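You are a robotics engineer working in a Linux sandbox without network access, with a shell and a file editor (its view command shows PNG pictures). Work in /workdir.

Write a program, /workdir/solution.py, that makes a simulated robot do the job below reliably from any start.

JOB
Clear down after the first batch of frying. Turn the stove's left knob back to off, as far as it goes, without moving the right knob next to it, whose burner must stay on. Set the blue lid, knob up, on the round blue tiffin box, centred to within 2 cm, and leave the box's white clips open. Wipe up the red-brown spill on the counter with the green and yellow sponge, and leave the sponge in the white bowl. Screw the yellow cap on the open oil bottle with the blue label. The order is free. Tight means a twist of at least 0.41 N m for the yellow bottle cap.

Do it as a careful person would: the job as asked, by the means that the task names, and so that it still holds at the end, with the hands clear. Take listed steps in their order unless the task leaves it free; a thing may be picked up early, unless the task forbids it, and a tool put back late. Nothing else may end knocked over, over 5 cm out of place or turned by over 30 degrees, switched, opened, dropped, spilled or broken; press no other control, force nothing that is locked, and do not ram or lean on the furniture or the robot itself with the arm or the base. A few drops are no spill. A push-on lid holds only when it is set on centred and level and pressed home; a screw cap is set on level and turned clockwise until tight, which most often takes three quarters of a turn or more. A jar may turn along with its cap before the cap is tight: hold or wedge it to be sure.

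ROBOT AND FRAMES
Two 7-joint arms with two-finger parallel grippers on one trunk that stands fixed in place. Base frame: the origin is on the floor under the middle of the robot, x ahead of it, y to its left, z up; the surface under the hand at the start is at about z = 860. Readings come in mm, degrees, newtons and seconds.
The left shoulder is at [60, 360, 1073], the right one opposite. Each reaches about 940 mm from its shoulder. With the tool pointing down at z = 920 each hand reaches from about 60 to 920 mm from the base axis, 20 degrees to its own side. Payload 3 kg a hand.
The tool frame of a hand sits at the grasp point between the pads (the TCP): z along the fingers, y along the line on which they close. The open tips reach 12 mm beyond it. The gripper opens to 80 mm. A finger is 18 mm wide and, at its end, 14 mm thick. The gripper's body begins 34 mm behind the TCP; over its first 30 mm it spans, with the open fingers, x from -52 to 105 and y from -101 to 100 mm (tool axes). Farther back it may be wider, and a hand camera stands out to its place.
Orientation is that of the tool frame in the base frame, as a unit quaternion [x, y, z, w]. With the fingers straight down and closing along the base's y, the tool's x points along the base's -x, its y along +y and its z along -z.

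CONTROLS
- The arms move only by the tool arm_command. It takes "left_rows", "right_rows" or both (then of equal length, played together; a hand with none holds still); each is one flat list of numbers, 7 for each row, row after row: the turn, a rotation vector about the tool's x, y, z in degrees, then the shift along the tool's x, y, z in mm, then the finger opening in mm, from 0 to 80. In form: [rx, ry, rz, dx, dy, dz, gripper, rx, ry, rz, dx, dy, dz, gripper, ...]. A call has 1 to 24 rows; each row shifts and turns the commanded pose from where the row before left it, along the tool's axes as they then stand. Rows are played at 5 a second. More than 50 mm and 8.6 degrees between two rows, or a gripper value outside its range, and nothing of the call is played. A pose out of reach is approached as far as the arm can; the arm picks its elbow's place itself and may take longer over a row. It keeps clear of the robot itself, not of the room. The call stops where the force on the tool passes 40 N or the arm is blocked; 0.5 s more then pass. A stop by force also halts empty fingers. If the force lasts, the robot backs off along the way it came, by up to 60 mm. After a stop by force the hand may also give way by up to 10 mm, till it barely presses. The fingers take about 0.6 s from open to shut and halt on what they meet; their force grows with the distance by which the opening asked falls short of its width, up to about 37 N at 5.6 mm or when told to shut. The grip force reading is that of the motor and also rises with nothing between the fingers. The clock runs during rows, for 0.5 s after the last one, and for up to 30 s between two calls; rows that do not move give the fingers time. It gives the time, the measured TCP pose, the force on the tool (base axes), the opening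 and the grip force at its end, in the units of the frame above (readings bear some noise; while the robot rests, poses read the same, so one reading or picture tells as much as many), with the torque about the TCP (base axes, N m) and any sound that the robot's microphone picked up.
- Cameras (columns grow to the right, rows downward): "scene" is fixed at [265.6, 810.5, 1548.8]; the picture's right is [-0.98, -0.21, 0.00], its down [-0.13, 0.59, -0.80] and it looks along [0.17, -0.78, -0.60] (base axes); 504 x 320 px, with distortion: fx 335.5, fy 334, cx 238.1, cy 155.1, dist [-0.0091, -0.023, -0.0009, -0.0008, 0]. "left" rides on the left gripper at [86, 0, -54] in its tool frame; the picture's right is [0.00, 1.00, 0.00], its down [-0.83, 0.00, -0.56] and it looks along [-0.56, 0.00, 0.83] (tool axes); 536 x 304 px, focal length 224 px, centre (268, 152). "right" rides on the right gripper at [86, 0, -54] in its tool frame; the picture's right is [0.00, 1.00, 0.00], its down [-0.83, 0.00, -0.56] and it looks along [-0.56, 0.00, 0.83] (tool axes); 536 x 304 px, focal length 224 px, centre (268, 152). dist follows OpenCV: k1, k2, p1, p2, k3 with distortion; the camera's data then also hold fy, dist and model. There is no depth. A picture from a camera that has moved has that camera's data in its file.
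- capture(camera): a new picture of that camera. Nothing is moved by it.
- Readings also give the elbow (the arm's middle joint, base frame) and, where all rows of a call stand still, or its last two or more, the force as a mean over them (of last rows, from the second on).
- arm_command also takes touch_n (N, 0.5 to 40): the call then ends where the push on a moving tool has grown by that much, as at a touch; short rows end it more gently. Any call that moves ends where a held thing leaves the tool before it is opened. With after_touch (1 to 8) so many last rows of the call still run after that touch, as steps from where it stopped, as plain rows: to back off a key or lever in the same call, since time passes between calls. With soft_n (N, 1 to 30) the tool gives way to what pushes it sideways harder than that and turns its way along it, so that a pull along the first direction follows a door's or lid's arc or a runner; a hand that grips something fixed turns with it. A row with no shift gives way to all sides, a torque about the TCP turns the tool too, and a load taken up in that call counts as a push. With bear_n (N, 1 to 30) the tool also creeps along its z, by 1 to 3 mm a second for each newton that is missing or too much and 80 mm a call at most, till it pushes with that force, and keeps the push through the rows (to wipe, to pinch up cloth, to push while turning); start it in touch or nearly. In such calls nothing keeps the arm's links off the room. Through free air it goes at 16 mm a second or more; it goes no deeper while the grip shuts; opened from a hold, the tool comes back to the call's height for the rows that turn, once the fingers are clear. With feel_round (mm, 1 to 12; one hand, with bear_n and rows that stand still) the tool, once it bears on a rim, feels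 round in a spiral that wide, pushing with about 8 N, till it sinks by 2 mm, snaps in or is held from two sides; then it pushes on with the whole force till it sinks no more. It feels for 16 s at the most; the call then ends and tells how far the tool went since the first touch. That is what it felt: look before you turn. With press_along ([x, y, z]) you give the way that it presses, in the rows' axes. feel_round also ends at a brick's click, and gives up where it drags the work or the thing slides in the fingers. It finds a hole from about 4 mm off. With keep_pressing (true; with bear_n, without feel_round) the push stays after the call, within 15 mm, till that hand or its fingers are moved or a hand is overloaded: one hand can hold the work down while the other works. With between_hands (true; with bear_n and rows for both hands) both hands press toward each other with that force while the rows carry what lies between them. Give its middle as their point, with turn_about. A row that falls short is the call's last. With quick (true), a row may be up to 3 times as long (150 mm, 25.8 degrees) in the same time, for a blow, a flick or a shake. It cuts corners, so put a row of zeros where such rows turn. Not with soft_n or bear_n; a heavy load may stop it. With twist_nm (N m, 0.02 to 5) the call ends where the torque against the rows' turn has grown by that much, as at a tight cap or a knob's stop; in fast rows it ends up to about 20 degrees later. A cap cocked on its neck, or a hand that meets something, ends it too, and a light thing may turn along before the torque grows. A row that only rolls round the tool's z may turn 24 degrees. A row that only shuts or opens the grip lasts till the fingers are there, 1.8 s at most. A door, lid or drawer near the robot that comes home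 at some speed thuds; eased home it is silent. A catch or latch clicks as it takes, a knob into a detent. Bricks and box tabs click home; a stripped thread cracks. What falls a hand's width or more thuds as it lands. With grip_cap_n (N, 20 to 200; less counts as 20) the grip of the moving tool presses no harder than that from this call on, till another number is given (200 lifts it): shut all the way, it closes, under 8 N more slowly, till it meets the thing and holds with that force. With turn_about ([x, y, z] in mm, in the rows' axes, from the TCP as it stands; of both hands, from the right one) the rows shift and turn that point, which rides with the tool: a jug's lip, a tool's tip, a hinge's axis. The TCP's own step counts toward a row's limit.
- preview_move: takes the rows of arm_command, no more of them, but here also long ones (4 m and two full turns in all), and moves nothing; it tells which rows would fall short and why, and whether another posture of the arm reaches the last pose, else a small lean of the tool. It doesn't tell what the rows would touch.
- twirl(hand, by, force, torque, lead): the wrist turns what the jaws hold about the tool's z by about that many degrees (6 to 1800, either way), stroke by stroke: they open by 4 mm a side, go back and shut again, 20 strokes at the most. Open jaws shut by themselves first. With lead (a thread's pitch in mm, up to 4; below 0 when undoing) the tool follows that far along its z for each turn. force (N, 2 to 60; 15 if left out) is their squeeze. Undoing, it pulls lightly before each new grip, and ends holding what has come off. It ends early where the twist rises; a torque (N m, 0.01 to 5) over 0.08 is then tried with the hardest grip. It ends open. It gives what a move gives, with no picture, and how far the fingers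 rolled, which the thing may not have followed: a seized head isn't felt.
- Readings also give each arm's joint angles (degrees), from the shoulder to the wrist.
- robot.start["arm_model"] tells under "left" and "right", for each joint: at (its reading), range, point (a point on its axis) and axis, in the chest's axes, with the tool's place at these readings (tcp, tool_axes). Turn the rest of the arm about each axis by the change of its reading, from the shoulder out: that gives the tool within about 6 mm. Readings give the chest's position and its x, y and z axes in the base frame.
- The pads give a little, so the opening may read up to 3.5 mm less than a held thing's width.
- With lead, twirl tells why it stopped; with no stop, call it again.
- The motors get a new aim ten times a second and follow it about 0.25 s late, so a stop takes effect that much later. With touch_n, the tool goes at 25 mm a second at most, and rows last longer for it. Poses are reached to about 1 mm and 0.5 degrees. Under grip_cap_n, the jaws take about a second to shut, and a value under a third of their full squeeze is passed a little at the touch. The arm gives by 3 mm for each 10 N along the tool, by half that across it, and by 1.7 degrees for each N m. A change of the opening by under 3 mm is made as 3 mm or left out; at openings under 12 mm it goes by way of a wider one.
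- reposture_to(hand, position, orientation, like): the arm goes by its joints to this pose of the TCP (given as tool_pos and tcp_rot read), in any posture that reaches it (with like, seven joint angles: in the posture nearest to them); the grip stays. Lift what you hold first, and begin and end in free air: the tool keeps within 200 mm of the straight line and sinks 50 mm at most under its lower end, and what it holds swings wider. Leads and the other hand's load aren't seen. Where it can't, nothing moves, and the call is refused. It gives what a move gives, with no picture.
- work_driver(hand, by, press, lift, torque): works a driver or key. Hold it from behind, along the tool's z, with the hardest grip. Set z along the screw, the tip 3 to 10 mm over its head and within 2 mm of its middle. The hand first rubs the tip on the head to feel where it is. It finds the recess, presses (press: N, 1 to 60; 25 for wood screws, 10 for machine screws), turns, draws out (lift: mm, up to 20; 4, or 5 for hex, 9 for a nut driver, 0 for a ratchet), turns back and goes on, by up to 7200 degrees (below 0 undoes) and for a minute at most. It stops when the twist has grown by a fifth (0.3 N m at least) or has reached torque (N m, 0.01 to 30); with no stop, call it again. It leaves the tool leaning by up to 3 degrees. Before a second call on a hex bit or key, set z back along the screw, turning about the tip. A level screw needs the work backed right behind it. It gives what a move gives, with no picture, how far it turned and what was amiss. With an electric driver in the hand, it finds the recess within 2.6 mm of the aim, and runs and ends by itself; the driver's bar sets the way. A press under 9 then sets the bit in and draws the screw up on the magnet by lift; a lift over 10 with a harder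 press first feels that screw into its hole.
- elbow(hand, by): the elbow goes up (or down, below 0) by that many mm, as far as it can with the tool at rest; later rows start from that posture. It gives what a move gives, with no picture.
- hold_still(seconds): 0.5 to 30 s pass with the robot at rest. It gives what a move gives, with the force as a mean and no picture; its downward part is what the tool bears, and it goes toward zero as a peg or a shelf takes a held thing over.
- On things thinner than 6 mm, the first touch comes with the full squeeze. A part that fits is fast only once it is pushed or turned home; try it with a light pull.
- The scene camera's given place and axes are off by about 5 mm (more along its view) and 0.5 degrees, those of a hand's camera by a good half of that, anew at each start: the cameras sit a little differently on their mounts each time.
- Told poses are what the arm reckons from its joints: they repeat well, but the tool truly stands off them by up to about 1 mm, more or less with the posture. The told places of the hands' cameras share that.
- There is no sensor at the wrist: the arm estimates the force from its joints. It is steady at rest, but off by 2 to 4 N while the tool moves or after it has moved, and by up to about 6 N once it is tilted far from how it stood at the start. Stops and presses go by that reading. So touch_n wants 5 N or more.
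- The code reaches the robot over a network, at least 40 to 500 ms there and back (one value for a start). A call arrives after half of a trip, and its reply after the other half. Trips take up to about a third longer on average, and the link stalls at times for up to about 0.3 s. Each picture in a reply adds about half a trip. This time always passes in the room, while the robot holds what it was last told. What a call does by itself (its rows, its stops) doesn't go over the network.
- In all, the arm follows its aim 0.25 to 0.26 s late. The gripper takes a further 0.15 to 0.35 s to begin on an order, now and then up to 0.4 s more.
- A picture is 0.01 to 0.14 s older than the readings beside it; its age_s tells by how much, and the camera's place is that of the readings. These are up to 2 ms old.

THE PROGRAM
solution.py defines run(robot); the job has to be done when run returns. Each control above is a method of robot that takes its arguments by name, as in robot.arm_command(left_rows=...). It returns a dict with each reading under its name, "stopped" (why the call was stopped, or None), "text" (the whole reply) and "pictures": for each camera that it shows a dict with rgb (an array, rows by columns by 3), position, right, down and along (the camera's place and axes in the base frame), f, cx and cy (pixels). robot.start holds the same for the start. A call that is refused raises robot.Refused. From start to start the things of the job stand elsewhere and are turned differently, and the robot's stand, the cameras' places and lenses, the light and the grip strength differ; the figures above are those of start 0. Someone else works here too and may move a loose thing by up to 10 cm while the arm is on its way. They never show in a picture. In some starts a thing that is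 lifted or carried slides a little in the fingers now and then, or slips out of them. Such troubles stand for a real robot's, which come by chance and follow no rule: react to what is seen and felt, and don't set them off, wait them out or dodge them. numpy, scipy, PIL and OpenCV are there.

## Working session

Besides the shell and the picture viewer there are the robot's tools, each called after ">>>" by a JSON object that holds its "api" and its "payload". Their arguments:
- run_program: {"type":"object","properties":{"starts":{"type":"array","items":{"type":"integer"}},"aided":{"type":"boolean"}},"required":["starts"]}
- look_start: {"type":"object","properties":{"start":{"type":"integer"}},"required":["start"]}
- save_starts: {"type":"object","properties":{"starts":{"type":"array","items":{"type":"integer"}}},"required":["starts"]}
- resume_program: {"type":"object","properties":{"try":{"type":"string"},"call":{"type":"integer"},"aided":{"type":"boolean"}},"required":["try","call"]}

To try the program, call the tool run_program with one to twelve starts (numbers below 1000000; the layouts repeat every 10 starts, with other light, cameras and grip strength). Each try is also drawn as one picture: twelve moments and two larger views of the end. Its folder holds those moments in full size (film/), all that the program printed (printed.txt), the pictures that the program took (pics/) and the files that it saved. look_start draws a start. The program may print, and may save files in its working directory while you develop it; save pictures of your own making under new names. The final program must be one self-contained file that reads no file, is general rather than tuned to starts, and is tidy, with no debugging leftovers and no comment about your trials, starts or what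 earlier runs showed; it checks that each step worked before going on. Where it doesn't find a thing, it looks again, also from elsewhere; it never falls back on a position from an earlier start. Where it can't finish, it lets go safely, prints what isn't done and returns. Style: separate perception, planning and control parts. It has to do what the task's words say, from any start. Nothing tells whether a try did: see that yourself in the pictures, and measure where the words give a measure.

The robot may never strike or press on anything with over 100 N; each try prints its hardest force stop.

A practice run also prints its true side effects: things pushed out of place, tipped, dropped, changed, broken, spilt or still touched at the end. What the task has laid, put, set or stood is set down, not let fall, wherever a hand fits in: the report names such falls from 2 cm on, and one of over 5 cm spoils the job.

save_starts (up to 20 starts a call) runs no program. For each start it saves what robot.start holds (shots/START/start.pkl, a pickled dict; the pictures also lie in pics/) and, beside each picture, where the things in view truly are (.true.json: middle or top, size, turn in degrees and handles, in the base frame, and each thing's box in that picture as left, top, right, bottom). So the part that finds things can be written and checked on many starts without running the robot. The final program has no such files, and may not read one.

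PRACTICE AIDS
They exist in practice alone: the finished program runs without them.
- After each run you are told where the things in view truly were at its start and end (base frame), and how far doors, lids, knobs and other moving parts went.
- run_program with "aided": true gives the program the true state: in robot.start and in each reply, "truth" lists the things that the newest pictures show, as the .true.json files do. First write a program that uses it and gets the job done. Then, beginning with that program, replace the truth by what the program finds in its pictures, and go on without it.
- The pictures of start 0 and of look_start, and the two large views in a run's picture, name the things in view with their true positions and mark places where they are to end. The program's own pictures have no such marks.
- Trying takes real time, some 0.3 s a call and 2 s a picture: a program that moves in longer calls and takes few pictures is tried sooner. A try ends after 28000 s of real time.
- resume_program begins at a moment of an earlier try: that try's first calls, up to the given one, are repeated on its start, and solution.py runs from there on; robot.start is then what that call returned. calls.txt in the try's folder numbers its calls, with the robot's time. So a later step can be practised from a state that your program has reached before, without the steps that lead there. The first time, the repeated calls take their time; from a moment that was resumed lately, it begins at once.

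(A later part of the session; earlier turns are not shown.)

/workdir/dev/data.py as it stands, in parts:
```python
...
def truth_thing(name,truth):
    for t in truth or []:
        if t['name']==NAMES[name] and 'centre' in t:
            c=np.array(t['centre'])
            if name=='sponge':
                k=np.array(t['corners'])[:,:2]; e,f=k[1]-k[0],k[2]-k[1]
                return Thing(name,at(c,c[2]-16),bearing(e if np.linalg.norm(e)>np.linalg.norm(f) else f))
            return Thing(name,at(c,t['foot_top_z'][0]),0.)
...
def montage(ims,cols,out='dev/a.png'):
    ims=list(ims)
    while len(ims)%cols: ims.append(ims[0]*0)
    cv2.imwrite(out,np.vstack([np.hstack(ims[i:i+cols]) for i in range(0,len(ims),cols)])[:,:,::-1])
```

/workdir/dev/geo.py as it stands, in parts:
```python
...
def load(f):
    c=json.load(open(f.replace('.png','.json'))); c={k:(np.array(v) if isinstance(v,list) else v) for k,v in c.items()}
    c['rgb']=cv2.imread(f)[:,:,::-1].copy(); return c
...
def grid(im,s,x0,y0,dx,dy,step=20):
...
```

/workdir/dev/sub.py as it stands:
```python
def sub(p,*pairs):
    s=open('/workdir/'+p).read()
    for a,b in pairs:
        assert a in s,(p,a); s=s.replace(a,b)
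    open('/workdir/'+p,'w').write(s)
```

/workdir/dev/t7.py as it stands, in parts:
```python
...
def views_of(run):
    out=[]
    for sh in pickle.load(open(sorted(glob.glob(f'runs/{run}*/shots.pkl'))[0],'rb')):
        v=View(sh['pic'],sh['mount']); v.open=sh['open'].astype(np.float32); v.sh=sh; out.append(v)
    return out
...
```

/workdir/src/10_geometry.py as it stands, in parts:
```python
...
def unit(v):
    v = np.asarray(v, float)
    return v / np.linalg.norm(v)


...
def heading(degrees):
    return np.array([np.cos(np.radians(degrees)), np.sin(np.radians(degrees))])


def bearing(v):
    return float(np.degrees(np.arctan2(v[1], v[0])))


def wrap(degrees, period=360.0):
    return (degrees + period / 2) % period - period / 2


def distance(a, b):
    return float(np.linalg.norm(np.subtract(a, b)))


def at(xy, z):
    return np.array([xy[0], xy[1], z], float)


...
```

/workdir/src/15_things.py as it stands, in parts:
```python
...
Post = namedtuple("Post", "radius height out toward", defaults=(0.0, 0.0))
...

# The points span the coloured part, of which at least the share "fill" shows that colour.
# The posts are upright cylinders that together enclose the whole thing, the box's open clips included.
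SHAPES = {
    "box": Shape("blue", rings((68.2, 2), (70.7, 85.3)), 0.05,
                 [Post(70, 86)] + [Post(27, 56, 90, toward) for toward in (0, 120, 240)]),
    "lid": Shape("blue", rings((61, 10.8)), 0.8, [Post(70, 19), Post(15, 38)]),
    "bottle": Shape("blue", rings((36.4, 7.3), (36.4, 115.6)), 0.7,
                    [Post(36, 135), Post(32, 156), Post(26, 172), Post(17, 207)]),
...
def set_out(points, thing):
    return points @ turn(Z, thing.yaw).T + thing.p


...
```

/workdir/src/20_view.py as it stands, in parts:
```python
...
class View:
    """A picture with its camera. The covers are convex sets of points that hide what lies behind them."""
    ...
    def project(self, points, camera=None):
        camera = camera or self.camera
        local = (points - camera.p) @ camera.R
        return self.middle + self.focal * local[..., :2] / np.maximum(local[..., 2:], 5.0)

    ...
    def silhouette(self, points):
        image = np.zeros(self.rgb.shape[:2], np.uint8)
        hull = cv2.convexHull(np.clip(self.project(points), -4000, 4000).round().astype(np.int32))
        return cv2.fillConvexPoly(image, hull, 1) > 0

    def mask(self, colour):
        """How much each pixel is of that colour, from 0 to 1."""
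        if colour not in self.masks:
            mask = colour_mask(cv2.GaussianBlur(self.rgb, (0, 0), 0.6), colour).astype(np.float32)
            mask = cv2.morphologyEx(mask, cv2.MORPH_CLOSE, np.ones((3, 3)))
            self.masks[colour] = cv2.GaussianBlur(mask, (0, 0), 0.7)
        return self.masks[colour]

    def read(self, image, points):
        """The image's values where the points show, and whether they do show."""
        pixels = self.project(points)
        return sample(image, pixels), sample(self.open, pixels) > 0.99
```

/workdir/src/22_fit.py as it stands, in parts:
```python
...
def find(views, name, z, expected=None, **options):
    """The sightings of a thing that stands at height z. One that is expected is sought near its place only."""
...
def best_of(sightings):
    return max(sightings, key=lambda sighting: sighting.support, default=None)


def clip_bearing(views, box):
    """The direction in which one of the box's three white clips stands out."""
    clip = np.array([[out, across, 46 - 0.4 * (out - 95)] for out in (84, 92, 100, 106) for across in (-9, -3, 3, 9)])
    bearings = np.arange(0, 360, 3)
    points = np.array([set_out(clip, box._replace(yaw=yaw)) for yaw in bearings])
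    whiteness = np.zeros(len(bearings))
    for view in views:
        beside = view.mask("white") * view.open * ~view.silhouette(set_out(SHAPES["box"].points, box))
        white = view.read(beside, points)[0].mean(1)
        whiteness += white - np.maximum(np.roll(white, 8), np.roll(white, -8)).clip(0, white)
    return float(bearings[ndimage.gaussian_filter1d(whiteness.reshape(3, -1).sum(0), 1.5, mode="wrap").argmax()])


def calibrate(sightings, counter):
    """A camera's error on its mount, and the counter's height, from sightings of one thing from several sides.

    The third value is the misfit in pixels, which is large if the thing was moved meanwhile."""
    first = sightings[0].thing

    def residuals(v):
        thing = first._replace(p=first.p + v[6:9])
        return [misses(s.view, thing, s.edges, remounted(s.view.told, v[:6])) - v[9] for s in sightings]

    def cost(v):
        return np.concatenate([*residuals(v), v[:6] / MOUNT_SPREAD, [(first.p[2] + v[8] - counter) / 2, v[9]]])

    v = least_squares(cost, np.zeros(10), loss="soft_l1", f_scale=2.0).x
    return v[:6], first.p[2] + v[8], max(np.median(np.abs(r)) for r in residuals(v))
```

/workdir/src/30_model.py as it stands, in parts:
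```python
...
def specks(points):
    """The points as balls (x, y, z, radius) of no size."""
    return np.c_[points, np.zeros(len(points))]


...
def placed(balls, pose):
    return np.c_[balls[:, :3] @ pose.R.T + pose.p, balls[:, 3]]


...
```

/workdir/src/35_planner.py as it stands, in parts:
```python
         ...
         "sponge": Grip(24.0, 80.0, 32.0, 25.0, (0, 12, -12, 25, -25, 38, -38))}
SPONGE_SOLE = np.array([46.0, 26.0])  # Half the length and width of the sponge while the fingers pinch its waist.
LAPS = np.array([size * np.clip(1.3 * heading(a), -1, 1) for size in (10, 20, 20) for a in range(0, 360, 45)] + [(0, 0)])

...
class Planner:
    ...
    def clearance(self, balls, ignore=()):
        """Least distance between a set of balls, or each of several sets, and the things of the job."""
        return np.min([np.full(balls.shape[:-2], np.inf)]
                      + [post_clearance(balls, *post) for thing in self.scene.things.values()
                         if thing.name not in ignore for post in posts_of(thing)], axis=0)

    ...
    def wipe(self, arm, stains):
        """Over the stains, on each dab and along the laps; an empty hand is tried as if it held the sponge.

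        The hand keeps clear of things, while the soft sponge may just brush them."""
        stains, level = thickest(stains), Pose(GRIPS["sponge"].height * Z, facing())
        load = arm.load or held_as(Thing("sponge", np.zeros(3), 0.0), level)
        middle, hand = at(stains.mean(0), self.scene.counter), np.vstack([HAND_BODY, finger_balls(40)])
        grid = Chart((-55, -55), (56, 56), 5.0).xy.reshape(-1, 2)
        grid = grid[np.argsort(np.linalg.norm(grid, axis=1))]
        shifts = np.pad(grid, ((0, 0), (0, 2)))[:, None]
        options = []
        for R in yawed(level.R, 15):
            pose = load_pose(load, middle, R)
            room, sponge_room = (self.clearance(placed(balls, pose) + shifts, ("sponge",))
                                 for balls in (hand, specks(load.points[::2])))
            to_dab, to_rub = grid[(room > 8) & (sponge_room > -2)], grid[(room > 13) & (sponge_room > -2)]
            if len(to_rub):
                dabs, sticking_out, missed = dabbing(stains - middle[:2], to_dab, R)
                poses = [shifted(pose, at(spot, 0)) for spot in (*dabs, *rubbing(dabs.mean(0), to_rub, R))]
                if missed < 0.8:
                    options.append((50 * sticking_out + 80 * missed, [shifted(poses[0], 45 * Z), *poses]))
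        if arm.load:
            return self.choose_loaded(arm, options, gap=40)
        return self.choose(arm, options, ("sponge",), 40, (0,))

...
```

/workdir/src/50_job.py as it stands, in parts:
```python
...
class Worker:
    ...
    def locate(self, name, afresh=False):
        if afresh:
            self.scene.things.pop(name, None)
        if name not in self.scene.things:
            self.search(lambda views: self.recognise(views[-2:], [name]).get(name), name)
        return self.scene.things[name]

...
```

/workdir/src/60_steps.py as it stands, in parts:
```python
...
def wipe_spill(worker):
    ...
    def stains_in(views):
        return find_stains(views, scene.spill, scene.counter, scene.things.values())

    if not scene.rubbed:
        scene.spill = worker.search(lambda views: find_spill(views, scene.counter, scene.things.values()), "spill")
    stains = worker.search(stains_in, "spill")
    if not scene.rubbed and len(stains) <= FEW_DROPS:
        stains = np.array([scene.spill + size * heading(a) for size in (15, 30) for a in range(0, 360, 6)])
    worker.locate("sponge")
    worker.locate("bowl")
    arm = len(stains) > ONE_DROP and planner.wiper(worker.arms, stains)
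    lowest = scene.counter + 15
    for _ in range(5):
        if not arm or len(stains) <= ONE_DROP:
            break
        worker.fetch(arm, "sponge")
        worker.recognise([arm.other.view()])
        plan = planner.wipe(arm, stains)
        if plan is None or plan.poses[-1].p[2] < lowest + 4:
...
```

View /workdir/runs/027_start4/film/07_164s.png

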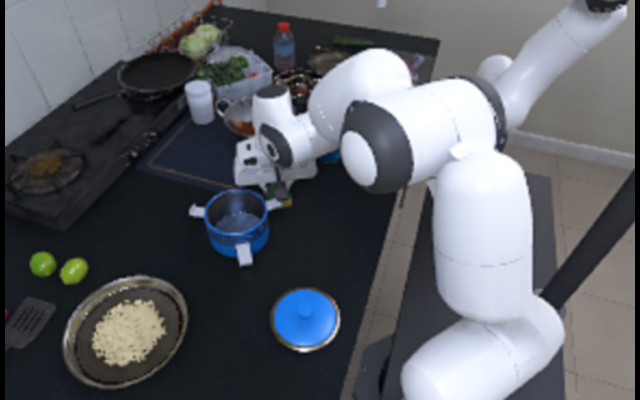

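```bash
cd /workdir; cat dev/t7.py; cat dev/lib.py | head -40; python - <<'E'
import pickle,numpy as np
from scipy.spatial.transform import Rotation as Ro
for r in ['027_start4','027_start116','027_start114']:
    S=pickle.load(open(f'/workdir/runs/{r}/shots.pkl','rb'))
    for i in (28,29,30,31,32):
        s=S[i]
        for t in s['truth'] or []:
            if t['name']=='sponge':
                st=s['state']; p=np.array(st['left_tool_pos']); R=Ro.from_quat(st['left_tcp_rot']).as_matrix()
                print(r,i,s['cam'],{k:v for k,v in t.items() if k in('centre','size','yaw','tilt','foot_top_z')}, np.round((np.array(t['centre'])-p)@R,1), round(np.degrees(np.arctan2(R[1,0],R[0,0]))))
E
python dev/t7.py 027_start4 29 30 31
```

```text
exec(open('/workdir/dev/data.py').read())
def views_of(run):
    out=[]
    for sh in pickle.load(open(sorted(glob.glob(f'runs/{run}*/shots.pkl'))[0],'rb')):
        v=View(sh['pic'],sh['mount']); v.open=sh['open'].astype(np.float32); v.sh=sh; out.append(v)
    return out
if __name__=='__main__':
    V=views_of(sys.argv[1]); ims=[]
    for i in map(int,sys.argv[2:]):
        v=V[i]; F=[best_of(find([v],n,860.)) for n in SHAPES]
        im=draw(v,[f.thing for f in F if f]); cv2.putText(im,str(i),(3,14),0,0.5,(255,255,0),1); ims.append(im)
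    montage(ims,3)
import pickle,glob,json,time,sys
for f in sorted(glob.glob('/workdir/src/*.py')): exec(compile(open(f).read(),f,'exec'))
def load_start(s): return pickle.load(open(f'/workdir/shots/{s}/start.pkl','rb'))
np.set_printoptions(suppress=True,precision=1,linewidth=200)
027_start4 28 left {'centre': [275.0, 72.0, 876.0]} [-0.2 -0.  40.1] 77
027_start4 29 right {'centre': [275.0, 72.0, 918.0]} [ 0.3  0.2 10.2] 77
027_start4 30 left {'centre': [489.0, 1.0, 1130.0]} [ 0.6 -0.7 10.1] 120
027_start4 31 left {'centre': [537.0, -81.0, 1129.0]} [-0.2 -0.2 10.5] 120
027_start4 32 right {'centre': [393.0, -42.0, 876.0]} [-108.6 -353.7  398.7] -180
027_start116 28 left {'centre': [320.0, 96.0, 876.0]} [ 0.5 -0.4 40.8] 86
027_start116 29 right {'centre': [320.0, 96.0, 918.0]} [ 0.3  0.2 11.4] 86
027_start116 30 left {'centre': [489.0, 103.0, 1128.0]} [ 1.3  0.2 10.6] 120
027_start116 31 left {'centre': [537.0, 21.0, 1128.0]} [ 0.6  0.6 11.8] 120
027_start116 32 right {'centre': [372.0, 64.0, 876.0]} [ -89.  -246.   404.4] 180
027_start114 28 left {'centre': [275.0, 72.0, 876.0]} [-0.6 -0.  40.4] 77
027_start114 29 right {'centre': [274.0, 72.0, 919.0]} [-1.  -0.5 12.3] 77
027_start114 30 left {'centre': [493.0, 1.0, 1130.0]} [-0.9  0.4 10.7] 105
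027_start114 31 left {'centre': [517.0, -91.0, 1130.0]} [-1.5  0.1 11.9] 105
027_start114 32 right {'centre': [373.0, -40.0, 876.0]} [ -89.5 -351.9  403.4] 180
```

View /workdir/dev/a.png

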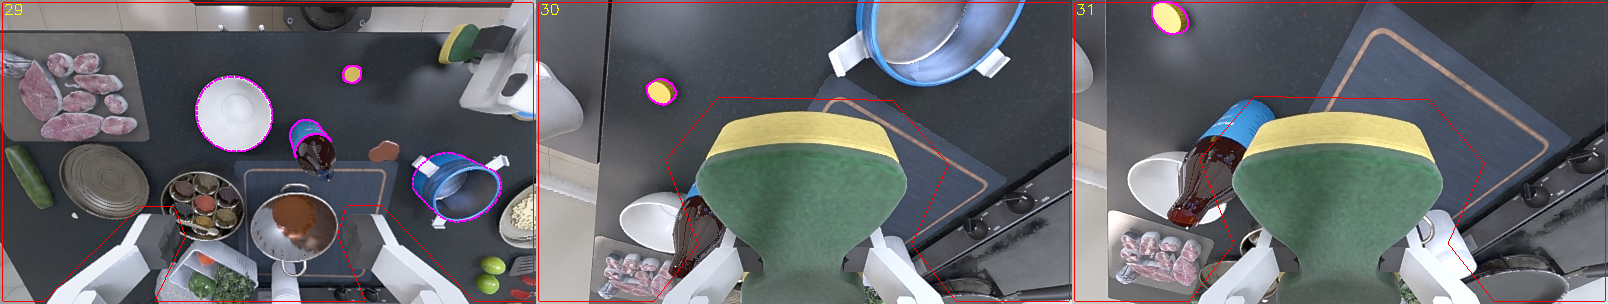

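```bash
cd /workdir; cat dev/data.py; cat dev/t17.py; cat > dev/t20.py <<'E'
exec(open('/workdir/dev/t7.py').read().split("if __name__")[0])
ims=[]
for run in sys.argv[1:]:
    V=views_of(run)
    for i,v in enumerate(V):
        T={t['name']:t for t in v.sh['truth'] or []}
        if 'blue tiffin box' not in T or v.sh['load']: continue
        b=np.array(T['blue tiffin box']['centre'],float)
        if distance(v.camera.p[:2],b[:2])>110 or v.camera.p[2]<1130: continue
        for n,t in T.items():
            if 'clip' not in n: continue
            out=unit(np.r_[np.array(t['pivot'][:2])-b[:2],0]); side=np.cross(Z,out)
            g=np.stack(np.meshgrid(np.arange(60,135,.25),np.arange(-35,35,.25),indexing='ij'),-1)
            z=912-(g[...,0]-73)*0.36
            P=at(b,0)+g[...,:1]*out+g[...,1:]*side+z[...,None]*Z
            px=v.project(P).astype(np.float32)
            im=cv2.remap(v.rgb,px[...,0],px[...,1],cv2.INTER_CUBIC)
            for r in (100,110,120): cv2.line(im,(0,(r-60)*4),(40,(r-60)*4),(255,0,0),1); cv2.line(im,(240,(r-60)*4),(280,(r-60)*4),(255,0,0),1)
            for s in (-20,-10,0,10,20): cv2.line(im,((s+35)*4,270),((s+35)*4,300),(255,0,0),1)
            ims.append(im)
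        break
montage(ims,6)
E
python dev/t20.py 027_start100 027_start126 027_start110 024_start105
```

```text
exec(open('/workdir/dev/lib.py').read())
NAMES={'lid':'tiffin lid','box':'blue tiffin box','bottle':'blue oil bottle','cap':'yellow bottle cap','sponge':'sponge','bowl':'cereal bowl'}
def truth_thing(name,truth):
    for t in truth or []:
        if t['name']==NAMES[name] and 'centre' in t:
            c=np.array(t['centre'])
            if name=='sponge':
                k=np.array(t['corners'])[:,:2]; e,f=k[1]-k[0],k[2]-k[1]
                return Thing(name,at(c,c[2]-16),bearing(e if np.linalg.norm(e)>np.linalg.norm(f) else f))
            return Thing(name,at(c,t['foot_top_z'][0]),0.)
def fingers(pose,gap):
    one=np.array([[x,gap/2+y,z] for x in(-10,10) for y,z in((0,13),(15,13),(0,-12),(30,-34),(5,-34))])
    return [c@pose.R.T+pose.p for c in (one,one*[1,-1,1])]
def shot_view(sh,mount=np.zeros(6)):
    st,h=sh['state'],sh['cam']; pose=Pose(np.array(st[h+'_tool_pos']),Rotation.from_quat(st[h+'_tcp_rot']).as_matrix())
    return View(sh['pic'],mount,fingers(pose,st[h+'_finger_gap']))
def draw(view,things,col=(255,0,255),s=1):
    im=cv2.resize((255*(view.rgb/255.)**.75).astype(np.uint8),None,fx=s,fy=s,interpolation=cv2.INTER_CUBIC)
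    e=cv2.resize(view.open,None,fx=s,fy=s); im[(e<.5)&ndimage.binary_dilation(e>.5)]=(255,0,0)
    for t in things:
        for u in view.project(set_out(outline(view,t),t)): 
            u=((u+.5)*s-.5).round().astype(int)
            if 0<=u[0]<im.shape[1] and 0<=u[1]<im.shape[0]: im[u[1]:u[1]+2,u[0]:u[0]+2]=col
    return im
def montage(ims,cols,out='dev/a.png'):
    ims=list(ims)
    while len(ims)%cols: ims.append(ims[0]*0)
    cv2.imwrite(out,np.vstack([np.hstack(ims[i:i+cols]) for i in range(0,len(ims),cols)])[:,:,::-1])
__name__='x'; exec(open('/workdir/dev/fake.py').read())
ims=[]
for k,(l,left) in enumerate([(l,None) for l in range(10)]+[(0,(471,-57)),(6,(517,124))]):
    sc=world(l); P=Planner(sc); rest(L,P); rest(R,P)
    g=Chart((-40,-40),(40,40),1.5).xy.reshape(-1,2)
    st=sc.spill+g[np.linalg.norm(g/(28,37),axis=1)<1] if left is None else left+g[np.linalg.norm(g/(15,22),axis=1)<(1 if l==0 else .2)]
    t=time.time(); o=[]
    for a in (R,L):
        w=P.wipe(a,st); o.append(desc(w)+(' dabs %d'%(len(w.poses)-1-len(LAPS)) if w else ''))
    print(l,o,'%.1fs'%(time.time()-t)); im=np.full((300,300,3),255,np.uint8); U=lambda p:(np.array(p)-sc.spill+150).round().astype(np.int32)[...,::-1]
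    for u in U(st): cv2.circle(im,tuple(map(int,u)),1,(170,90,40),-1)
    for th in sc.things.values():
        for xy,r,top in posts_of(th): cv2.circle(im,tuple(map(int,U(xy))),int(r),(0,0,0))
    if w:
        D=np.array([p.p[:2] for p in w.poses[1:-len(LAPS)]]); cv2.polylines(im,[U([p.p[:2] for p in w.poses[-len(LAPS):]]).copy()],False,(0,0,255))
        for d in D: cv2.polylines(im,[U(d+np.array([[46,26],[46,-26],[-46,-26],[-46,26]])@w.poses[0].R[:2,:2].T).copy()],True,(0,160,0))
    cv2.putText(im,f'L{l}',(3,14),0,.5,(255,0,0),1); ims.append(im)
montage(ims,4)
```

View /workdir/dev/a.png

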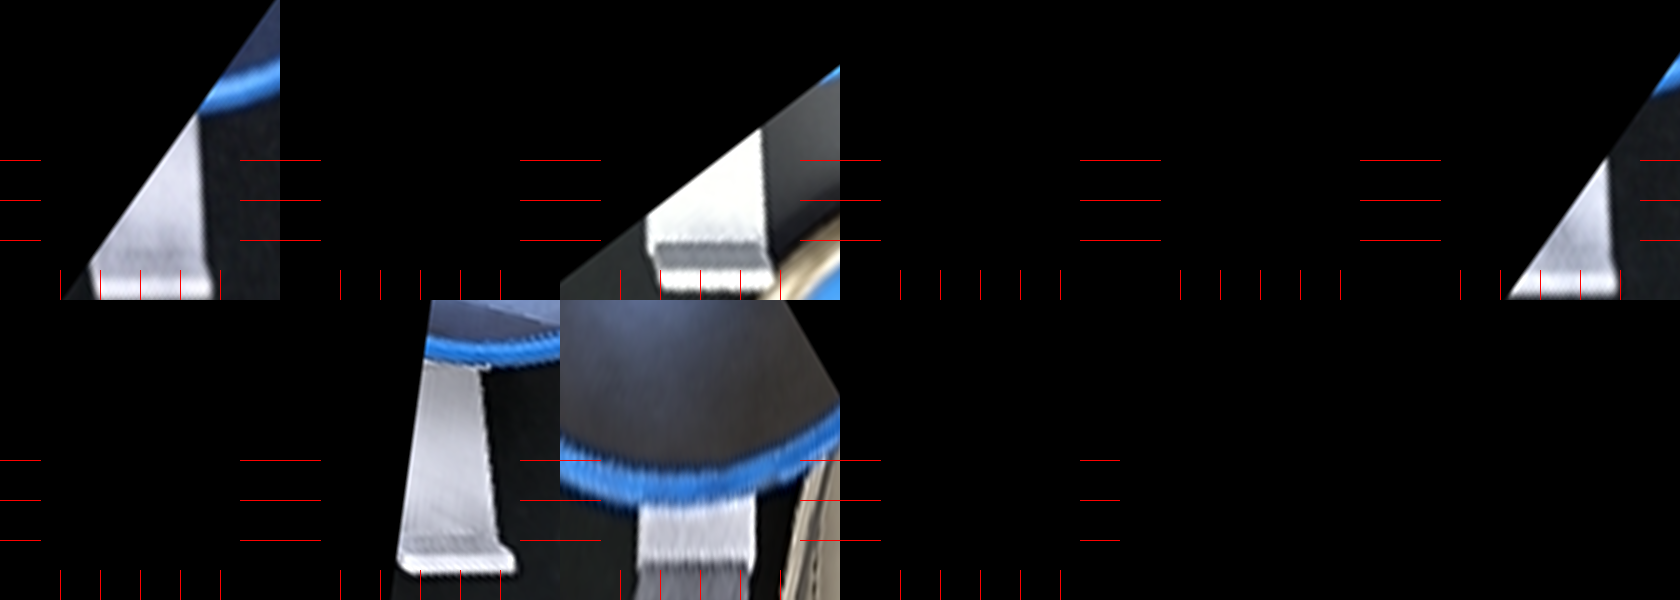

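```bash
cd /workdir; cat > dev/t21.py <<'E'
exec(open('/workdir/dev/t7.py').read().split("if __name__")[0])
r_,z_=np.meshgrid(np.arange(65,145,.25),np.arange(935,875,-.25))
s_,r2=np.meshgrid(np.arange(-40,40,.25),np.arange(85,145,.25))
A=np.zeros((2,*r_.shape)); B=np.zeros((2,*r2.shape))
for run in sys.argv[1:]:
    for i,v in enumerate(views_of(run)):
        T={t['name']:t for t in v.sh['truth'] or []}
        if 'blue tiffin box' not in T or not v.sh['mount'].any(): continue
        b=np.array(T['blue tiffin box']['centre'],float)
        for n,t in T.items():
            if 'clip' not in n or t['now']<99: continue
            out=unit(np.r_[np.array(t['centre'][:2])-b[:2],0]); side=np.cross(Z,out)
            if distance(v.camera.p,t['centre'])>480 or (v.camera.p-t['centre'])@out<-120: continue
            P=at(b,0)+r_[...,None]*out+z_[...,None]*Z
            w,sh=v.read(v.mask('white'),P); A[0]+=w*sh; A[1]+=sh
            P=at(b,0)+r2[...,None]*out+s_[...,None]*side+(912-(r2[...,None]-73)*.2)*Z
            w,sh=v.read(v.mask('white'),P); B[0]+=w*sh; B[1]+=sh
ims=[]
for M in (A,B):
    m=M[0]/(M[1]+1e-6); im=cv2.applyColorMap((255*m**2).astype(np.uint8),cv2.COLORMAP_JET)[:,:,::-1].copy(); ims.append(im); print(M[1].max(), m.max())
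for r in range(70,145,10): cv2.putText(ims[0],f'|{r}',((r-65)*4-2,235),0,.35,(255,255,255))
for z in range(880,935,10): cv2.putText(ims[0],f'_{z}',(0,(935-z)*4-1),0,.35,(255,255,255))
for s in range(-30,40,10): cv2.putText(ims[1],f'|{s}',((s+40)*4-2,235),0,.35,(255,255,255))
for r in range(90,145,10): cv2.putText(ims[1],f'_{r}',(0,(r-85)*4-1),0,.35,(255,255,255))
montage([cv2.resize(i,None,fx=2,fy=2) for i in ims],2)
E
python dev/t21.py 027_start100 027_start126 027_start114 024_start105 024_start101 024_start102 024_start103 024_start107 024_start109
```

```text
114.0 0.9671459978335212
111.0 0.9727271863982602
```

View /workdir/dev/a.png

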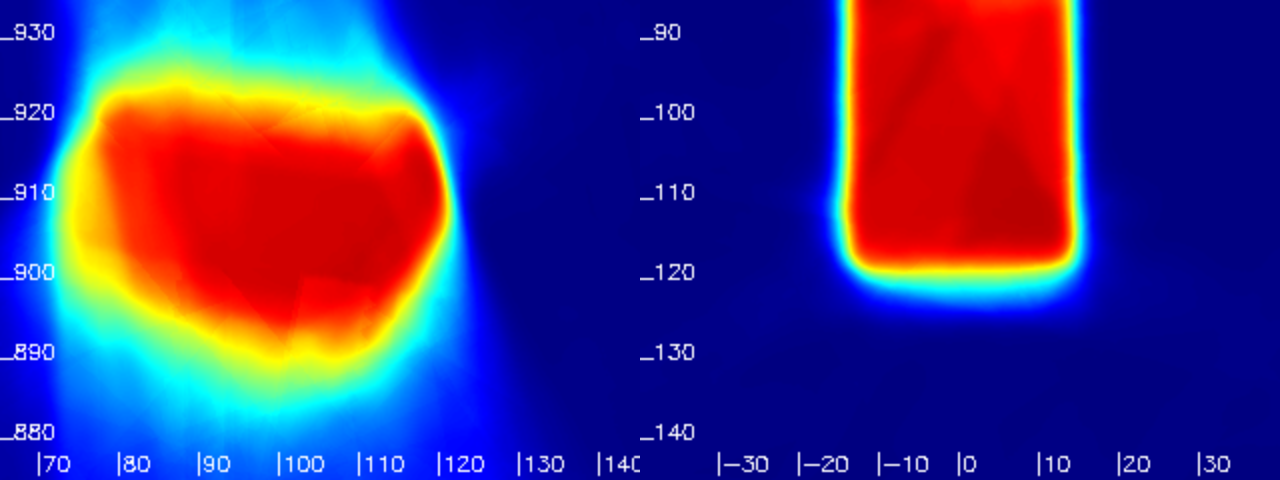

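```bash
cd /workdir; cat > dev/e1.py <<'E'
exec(open('/workdir/dev/sub.py').read())
sub('src/15_things.py',
('''# The points span the coloured part''','''CLIPS = np.array([0, 124, 236])  # The directions in which the box's open clips stand out.
CLIP_POSTS = [Post(radius, 61, out, clip + aside)
              for clip in CLIPS for radius, out, aside in ((20, 92, 0), (11, 113, -3.5), (11, 113, 3.5))]

# The points span the coloured part'''),
('''0.05,
                 [Post(70, 86)] + [Post(27, 56, 90, toward) for toward in (0, 120, 240)]),''','''0.05, [Post(70, 86)] + CLIP_POSTS),'''),
("the whole thing, the box's open clips included.","the whole thing."))
s=open('src/22_fit.py').read()
a=s.index('def clip_bearing'); b=s.index('def calibrate')
s=s[:a]+'''def clip_bearing(views, box):
    """How the box is turned, told by its white clips."""
    clip = np.array([[out, across, 48] for out in (92, 100, 108, 116) for across in (-12, -6, 0, 6, 12)])
    points = np.array([set_out(clip, box._replace(yaw=yaw)) for yaw in range(360)])
    whiteness = np.zeros(360)
    for view in views:
        beside = view.mask("white") * view.open * ~view.silhouette(set_out(SHAPES["box"].points, box))
        white = view.read(beside, points)[0].mean(1)
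        whiteness += white - np.maximum(np.roll(white, 20), np.roll(white, -20)).clip(0, white)
    return float(ndimage.gaussian_filter1d(sum(np.roll(whiteness, -turned) for turned in CLIPS), 1.0, mode="wrap").argmax())


'''+s[b:]
open('src/22_fit.py','w').write(s)
E
python dev/e1.py; cat > dev/t22.py <<'E'
exec(open('/workdir/dev/t7.py').read().split("if __name__")[0])
import os
for d in sorted(glob.glob('runs/02[347]_start*')):
    run=os.path.basename(d); V=views_of(run+'/..'+'/'+run) if 0 else None
    V=[]
    for sh in pickle.load(open(d+'/shots.pkl','rb')):
        v=View(sh['pic'],sh['mount']); v.open=sh['open'].astype(np.float32); v.sh=sh; V.append(v)
    for i in range(len(V)-1):
        a,b=V[i],V[i+1]
        if a.sh['cam']=='left' and b.sh['cam']=='right' and a.sh['mount'].any() and b.sh['mount'].any() and a.camera.p[2]>1300 and b.camera.p[2]>1300 and i>20:
            T={t['name']:t for v in (a,b) for t in v.sh['truth'] or []}
            tb=truth_thing('box',T.values()); o=[]
            S=[best_of(find([v],'box',860.,tb)) for v in (a,b)]
            for s in S: o.append(s and (np.round((s.thing.p-tb.p)[:2],1).tolist(), round(s.support,2)))
            s=best_of(filter(None,S)); y=clip_bearing([a,b],s.thing); e=[]
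            for n,t in T.items():
                if 'clip' in n:
                    tb_=bearing(np.array(t['centre'])-tb.p); tip=tb.p[:2]+121*heading(tb_)
                    k=CLIPS[np.abs(wrap(y+CLIPS-tb_)).argmin()]; d_=s.thing.p[:2]+121*heading(y+k)-tip
                    e.append(f"{n[:5]} {d_@heading(tb_):.1f},{d_@heading(tb_+90):.1f}")
            print(run,tb.p[:2],o,y,e); break
E
python dev/t22.py
```

```text
023_start4 [568. 132.] [([-0.3, 2.6], np.float64(0.74)), ([-0.1, 1.0], np.float64(0.93))] 0.0 ['back  0.9,-1.1']
023_start5 [668. 266.] [([0.7, 0.7], np.float64(0.92)), ([-3.7, -2.6], np.float64(0.69))] 288.0 ['front -0.4,-0.3']
023_start6 [515. 253.] [([-0.2, 1.6], np.float64(0.93)), ([-1.1, 3.5], np.float64(0.48))] 24.0 ['back  1.0,-2.5', 'front -1.6,-0.8']
023_start7 [599. 272.] [([2.4, -1.0], np.float64(0.89)), ([-1.1, 2.6], np.float64(0.58))] 23.0 ['back  -2.6,-1.1']
023_start8 [658. 301.] [([0.6, 0.4], np.float64(0.81)), ([2.7, 5.9], np.float64(0.49))] 347.0 ['front -0.7,1.9']
023_start9 [428. 489.] [([1.5, -0.6], np.float64(0.93)), None] 43.0 ['front 0.9,0.8', 'back  -1.6,-0.2']
024_start100 [626. 216.] [([-0.4, 1.5], np.float64(0.85)), ([-2.1, 0.4], np.float64(0.85))] 189.0 ['side  0.2,-2.1']
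024_start101 [570. 243.] [([2.3, 0.0], np.float64(0.93)), ([2.7, 0.4], np.float64(0.6))] 61.0 ['back  -2.3,0.9']
024_start102 [762. 283.] [([0.5, 0.8], np.float64(0.67)), ([-2.1, -0.5], np.float64(0.79))] 28.0 []
024_start103 [730. 315.] [([1.5, -0.3], np.float64(0.84)), ([0.8, 2.9], np.float64(0.51))] 87.0 []
024_start104 [568. 132.] [([-0.1, -0.3], np.float64(0.77)), ([1.9, 0.6], np.float64(0.91))] 1.0 ['back  -0.6,-0.5']
024_start105 [668. 266.] [([-0.2, 1.5], np.float64(0.88)), ([-0.2, -1.1], np.float64(0.64))] 288.0 ['front 0.6,-0.8']
024_start106 [515. 253.] [([-0.6, -0.8], np.float64(0.9)), ([-2.3, -3.4], np.float64(0.5))] 24.0 ['back  0.1,-0.2', 'front 0.9,-0.8']
024_start107 [599. 272.] [([1.0, -0.8], np.float64(0.93)), ([-1.8, 3.2], np.float64(0.58))] 23.0 ['back  -1.3,-0.4']
024_start109 [428. 489.] [([1.1, 0.6], np.float64(0.91)), None] 43.0 ['front -0.4,0.6', 'back  -0.9,-1.3']
024_start8 [658. 301.] [([0.7, 0.0], np.float64(0.8)), ([0.5, 4.7], np.float64(0.51))] 346.0 ['front -0.5,0.1']
027_start100 [626. 216.] [([-0.7, 1.4], np.float64(0.83)), ([-1.3, 0.5], np.float64(0.82))] 189.0 ['side  0.4,-2.0']
027_start110 [626. 216.] [([0.6, 0.3], np.float64(0.92)), ([1.1, -0.2], np.float64(0.85))] 189.0 ['side  -0.6,-0.7']
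027_start114 [568. 132.] [([-0.1, -3.0], np.float64(0.74)), ([-0.3, 3.9], np.float64(0.93))] 1.0 ['back  3.4,-0.6']
027_start116 [515. 253.] [([0.5, -0.7], np.float64(0.91)), ([-3.1, 3.5], np.float64(0.52))] 24.0 ['back  -0.8,-0.8', 'front 0.6,0.3']
027_start126 [515. 253.] [([-0.5, 0.4], np.float64(0.93)), ([-4.5, 1.6], np.float64(0.52))] 24.0 ['back  0.7,-1.2', 'front -0.3,-0.9']
027_start4 [568. 132.] [([-0.7, 1.9], np.float64(0.75)), ([1.6, 1.7], np.float64(0.94))] 1.0 ['back  0.5,-0.9']
```

```bash
cd /workdir; cat > dev/e2.py <<'E'
exec(open('/workdir/dev/sub.py').read())
sub('src/35_planner.py',
('''SPONGE_SOLE = np.array([46.0, 26.0])  # Half the length and width of the sponge while the fingers pinch its waist.
''','''SPONGE_SOLE = np.array([50.0, 26.0])  # Half the length and width of the sponge while the fingers pinch its waist.
PINCHED = (1.15, 1.0, 1.0)            # By how much the pinch lengthens it.
'''),
('''        The hand keeps clear of things, while the soft sponge may just brush them."""''',
'''        The soft sponge may just brush other things, but not the box, whose clips it would lift."""'''),
('''            room, sponge_room = (self.clearance(placed(balls, pose) + shifts, ("sponge",))
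                                 for balls in (hand, specks(load.points[::2])))
            to_dab, to_rub = grid[(room > 8) & (sponge_room > -2)], grid[(room > 13) & (sponge_room > -2)]
''','''            room = self.clearance(placed(hand, pose) + shifts, ("sponge",))
            sponge = placed(specks(load.points * PINCHED), pose) + shifts
            fits = (self.clearance(sponge, ("sponge", "box")) > -8) & (self.clearance(sponge, set(SHAPES) - {"box"}) > 4)
            to_dab, to_rub = grid[fits & (room > 8)], grid[fits & (room > 13)]
'''))
sub('src/60_steps.py',
('''    worker.locate("sponge")
    worker.locate("bowl")
    arm = len''','''    for name in ("sponge", "bowl", "box"):
        worker.locate(name)
    arm = len'''))
E
python dev/e2.py; cat dev/fake.py | head -50
```

```text
exec(open('/workdir/dev/data.py').read())
LAY={0:(0,(325,308),(626,216),(319,7),(406,-117),(385,-388)),1:(50,(320,211),(570,243),(318,76),(314,-173),(396,-414)),2:(100,(455,273),(762,283),(387,59),(436,-71),(345,-338)),3:(100,(386,390),(730,315),(362,72),(412,-147),(410,-331)),4:(0,(349,285),(568,132),(275,72),(454,-218),(397,-372)),5:(50,(309,357),(668,266),(365,98),(314,-169),(317,-397)),6:(100,(314,291),(515,253),(320,96),(475,-112),(353,-352)),7:(100,(385,274),(599,272),(311,110),(358,-104),(318,-315)),8:(100,(401,318),(658,301),(306,165),(400,-71),(416,-320)),9:(100,(441,279),(428,489),(364,93),(451,-49),(330,-183))}
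class FA:
    def __init__(s,h): s.hand=h; s.model=ArmModel(load_start(0),h); s.load=None; s.joints=s.model.rest; s.pose=s.model.tool; s.parked=None
    park=Arm.park
def world(l):
    off,lid,box,sp,bo,bw=LAY[l]; sc=Scene(860.); yaw=0
    for f in glob.glob(f'shots/*{l}/pics/*.true.json'):
        T=truth_thing('sponge',json.load(open(f))['things'])
        if T: yaw=T.yaw
    for n,p in (('lid',lid),('box',box),('sponge',sp),('bottle',bo),('bowl',bw),('cap',(320,-130+off))): sc.note(Thing(n,at(p,860),yaw if n=='sponge' else [189,185,151,211,124,164,260,147,222,279][l] if n=='box' else 0.))
    sc.clutter_room=WORKSPACE.room(WORKSPACE.near(np.array([685,-240+off]),95)); sc.bare_room=sc.clutter_room
    sc.knob=np.array([944,5+off,906.]); sc.spill=np.array([498,-21.+off]); return sc
def desc(p):
    if not p: return 'None'
    R=p.poses[-1].R; return 'm%.0f yaw%.0f tilt%.0f J3=%.0f J4=%.0f J7=%.0f'%(p.merit,wrap(bearing(R[:,1])-90),np.degrees(np.arccos(min(1,-R[2,2]))),*p.joints[-1][[2,3,6]])
def grab(a,sc,n,p):
    a.pose=backed(p.poses[-1],45); a.joints=p.joints[-1]; a.load=held_as(sc.things.pop(n),p.poses[-1])
def arrive(a,P,p,i=0):
    w=P.carry(a,p.poses[0],p.joints[0]) if a.load else p.poses; a.pose=p.poses[i]; a.joints=p.joints[i]; return 'z%.0f'%w[0].p[2]
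def drop(a,sc,p):
    q=p.poses[-1]; n=a.load.name; sc.things[n]=Thing(n,q.p+q.R@a.load.offset,bearing(q.R[:,0])); a.load=None; return sc.things[n].p[:2].round()
def rest(a,P): a.load=None; a.other.parked=None if a.other.parked is None or a.other.pose.p[2]<1200 else a.other.parked; arrive(a,P,P.lookout(a)); a.park()
def fetch(a,P,n,upright=True):
    sc=P.scene; T=sc.things
    h=a.other if a.other.load else P.helper(a,T[n],upright)
    if h:
        if not h.load: g=P.grasp(h,T[n],False); print('via',h.hand,desc(g),end=' '); grab(h,sc,n,g)
        b=P.put_aside(h,a); print('aside',round(b.merit),arrive(h,P,b),drop(h,sc,b),end=' '); rest(h,P)
    g=P.grasp(a,T[n],upright); print(a.hand,n,desc(g),end=' | '); grab(a,sc,n,g)
L,R=FA('left'),FA('right'); L.other,R.other=R,L
if __name__=='__main__':
  for l in map(int,sys.argv[1:] or range(10)):
    t=time.time(); sc=world(l); P=Planner(sc); T=sc.things; rest(L,P); rest(R,P)
    print(f'L{l} cal',len(P.views_round(L,T['lid'])),len(P.views_round(R,T['bowl'])),'| knob',desc((k:=P.knob(L,sc.knob))[0]),k[1])
    st=sc.spill+np.array([heading(a)*(27,38) for a in range(0,360,30)])
    print('  wipe R',desc(P.wipe(R,st)),end=' | '); fetch(L,P,'sponge')
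    w=P.wipe(L,st); print('wipe',desc(w),(w.poses[0].p[:2]-sc.spill).round(),arrive(L,P,w)); print(end='  ')
    fetch(R,P,'sponge'); b=P.put_in_bowl(R,T['bowl']); print('bowl',desc(b),arrive(R,P,b)); rest(R,P); print(end='  ')
    fetch(R,P,'cap'); w=P.stand_by(R); arrive(R,P,w); R.park(); h=P.hold_bottle(L,T['bottle']); arrive(L,P,h,-1); L.park(); print('hold',desc(h),'| screw',desc(P.put(R,T['bottle'].p+202*Z,('bottle',),40))); rest(R,P); rest(L,P); print(end='  ')
    print('over',desc(P.view_over(L,T['box'])),end=' | '); fetch(L,P,'lid',False); b=P.put(L,T['box'].p+81*Z,('box',),110); print('->',desc(b),b and arrive(L,P,b),'%.0fs'%(time.time()-t))
```

```bash
cd /workdir; sed -i 's/\[189,185,151,211,124,164,260,147,222,279\]/[189,61,28,87,1,288,24,23,347,43]/' dev/fake.py; sed -i 's/np.array(\[\[46,26\],\[46,-26\],\[-46,-26\],\[-46,26\]\])/np.array([[1,1],[1,-1],[-1,-1],[-1,1]])*SPONGE_SOLE/; s/d+np.array(\[\[1,1\],\[1,-1\],\[-1,-1\],\[-1,1\]\])\*SPONGE_SOLE@/d+(np.array([[1,1],[1,-1],[-1,-1],[-1,1]])*SPONGE_SOLE)@/; s/st=sc.spill+g\[/st=sc.spill+(2,2)+g[/' dev/t17.py; python dev/t17.py
```

```text
0 ['None', 'm3 yaw-75 tilt0 J3=0 J4=121 J7=-34 dabs 3'] 13.5s
1 ['m19 yaw90 tilt0 J3=0 J4=119 J7=-48 dabs 3', 'm18 yaw-75 tilt0 J3=0 J4=127 J7=-38 dabs 3'] 11.0s
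2 ['None', 'm19 yaw-90 tilt0 J3=0 J4=133 J7=-58 dabs 3'] 11.6s
3 ['m19 yaw90 tilt0 J3=0 J4=111 J7=-45 dabs 3', 'm19 yaw-90 tilt0 J3=0 J4=133 J7=-58 dabs 3'] 10.5s
4 ['None', 'm-8 yaw-90 tilt0 J3=0 J4=123 J7=-46 dabs 4'] 12.2s
5 ['m19 yaw90 tilt0 J3=0 J4=119 J7=-48 dabs 3', 'm19 yaw-90 tilt0 J3=0 J4=127 J7=-53 dabs 3'] 12.1s
6 ['None', 'm-0 yaw-75 tilt0 J3=0 J4=134 J7=-40 dabs 6'] 13.8s
7 ['m13 yaw90 tilt0 J3=0 J4=111 J7=-45 dabs 3', 'm13 yaw-90 tilt0 J3=0 J4=133 J7=-58 dabs 3'] 11.6s
8 ['m-5 yaw60 tilt0 J3=0 J4=110 J7=-15 dabs 3', 'm19 yaw-90 tilt0 J3=0 J4=133 J7=-58 dabs 3'] 14.7s
9 ['None', 'm18 yaw-105 tilt0 J3=0 J4=133 J7=-73 dabs 3'] 13.6s
0 ['None', 'm6 yaw-90 tilt0 J3=0 J4=120 J7=-46 dabs 2'] 13.0s
6 ['m-79 yaw120 tilt0 J3=0 J4=101 J7=-78 dabs 1', 'None'] 11.8s
```

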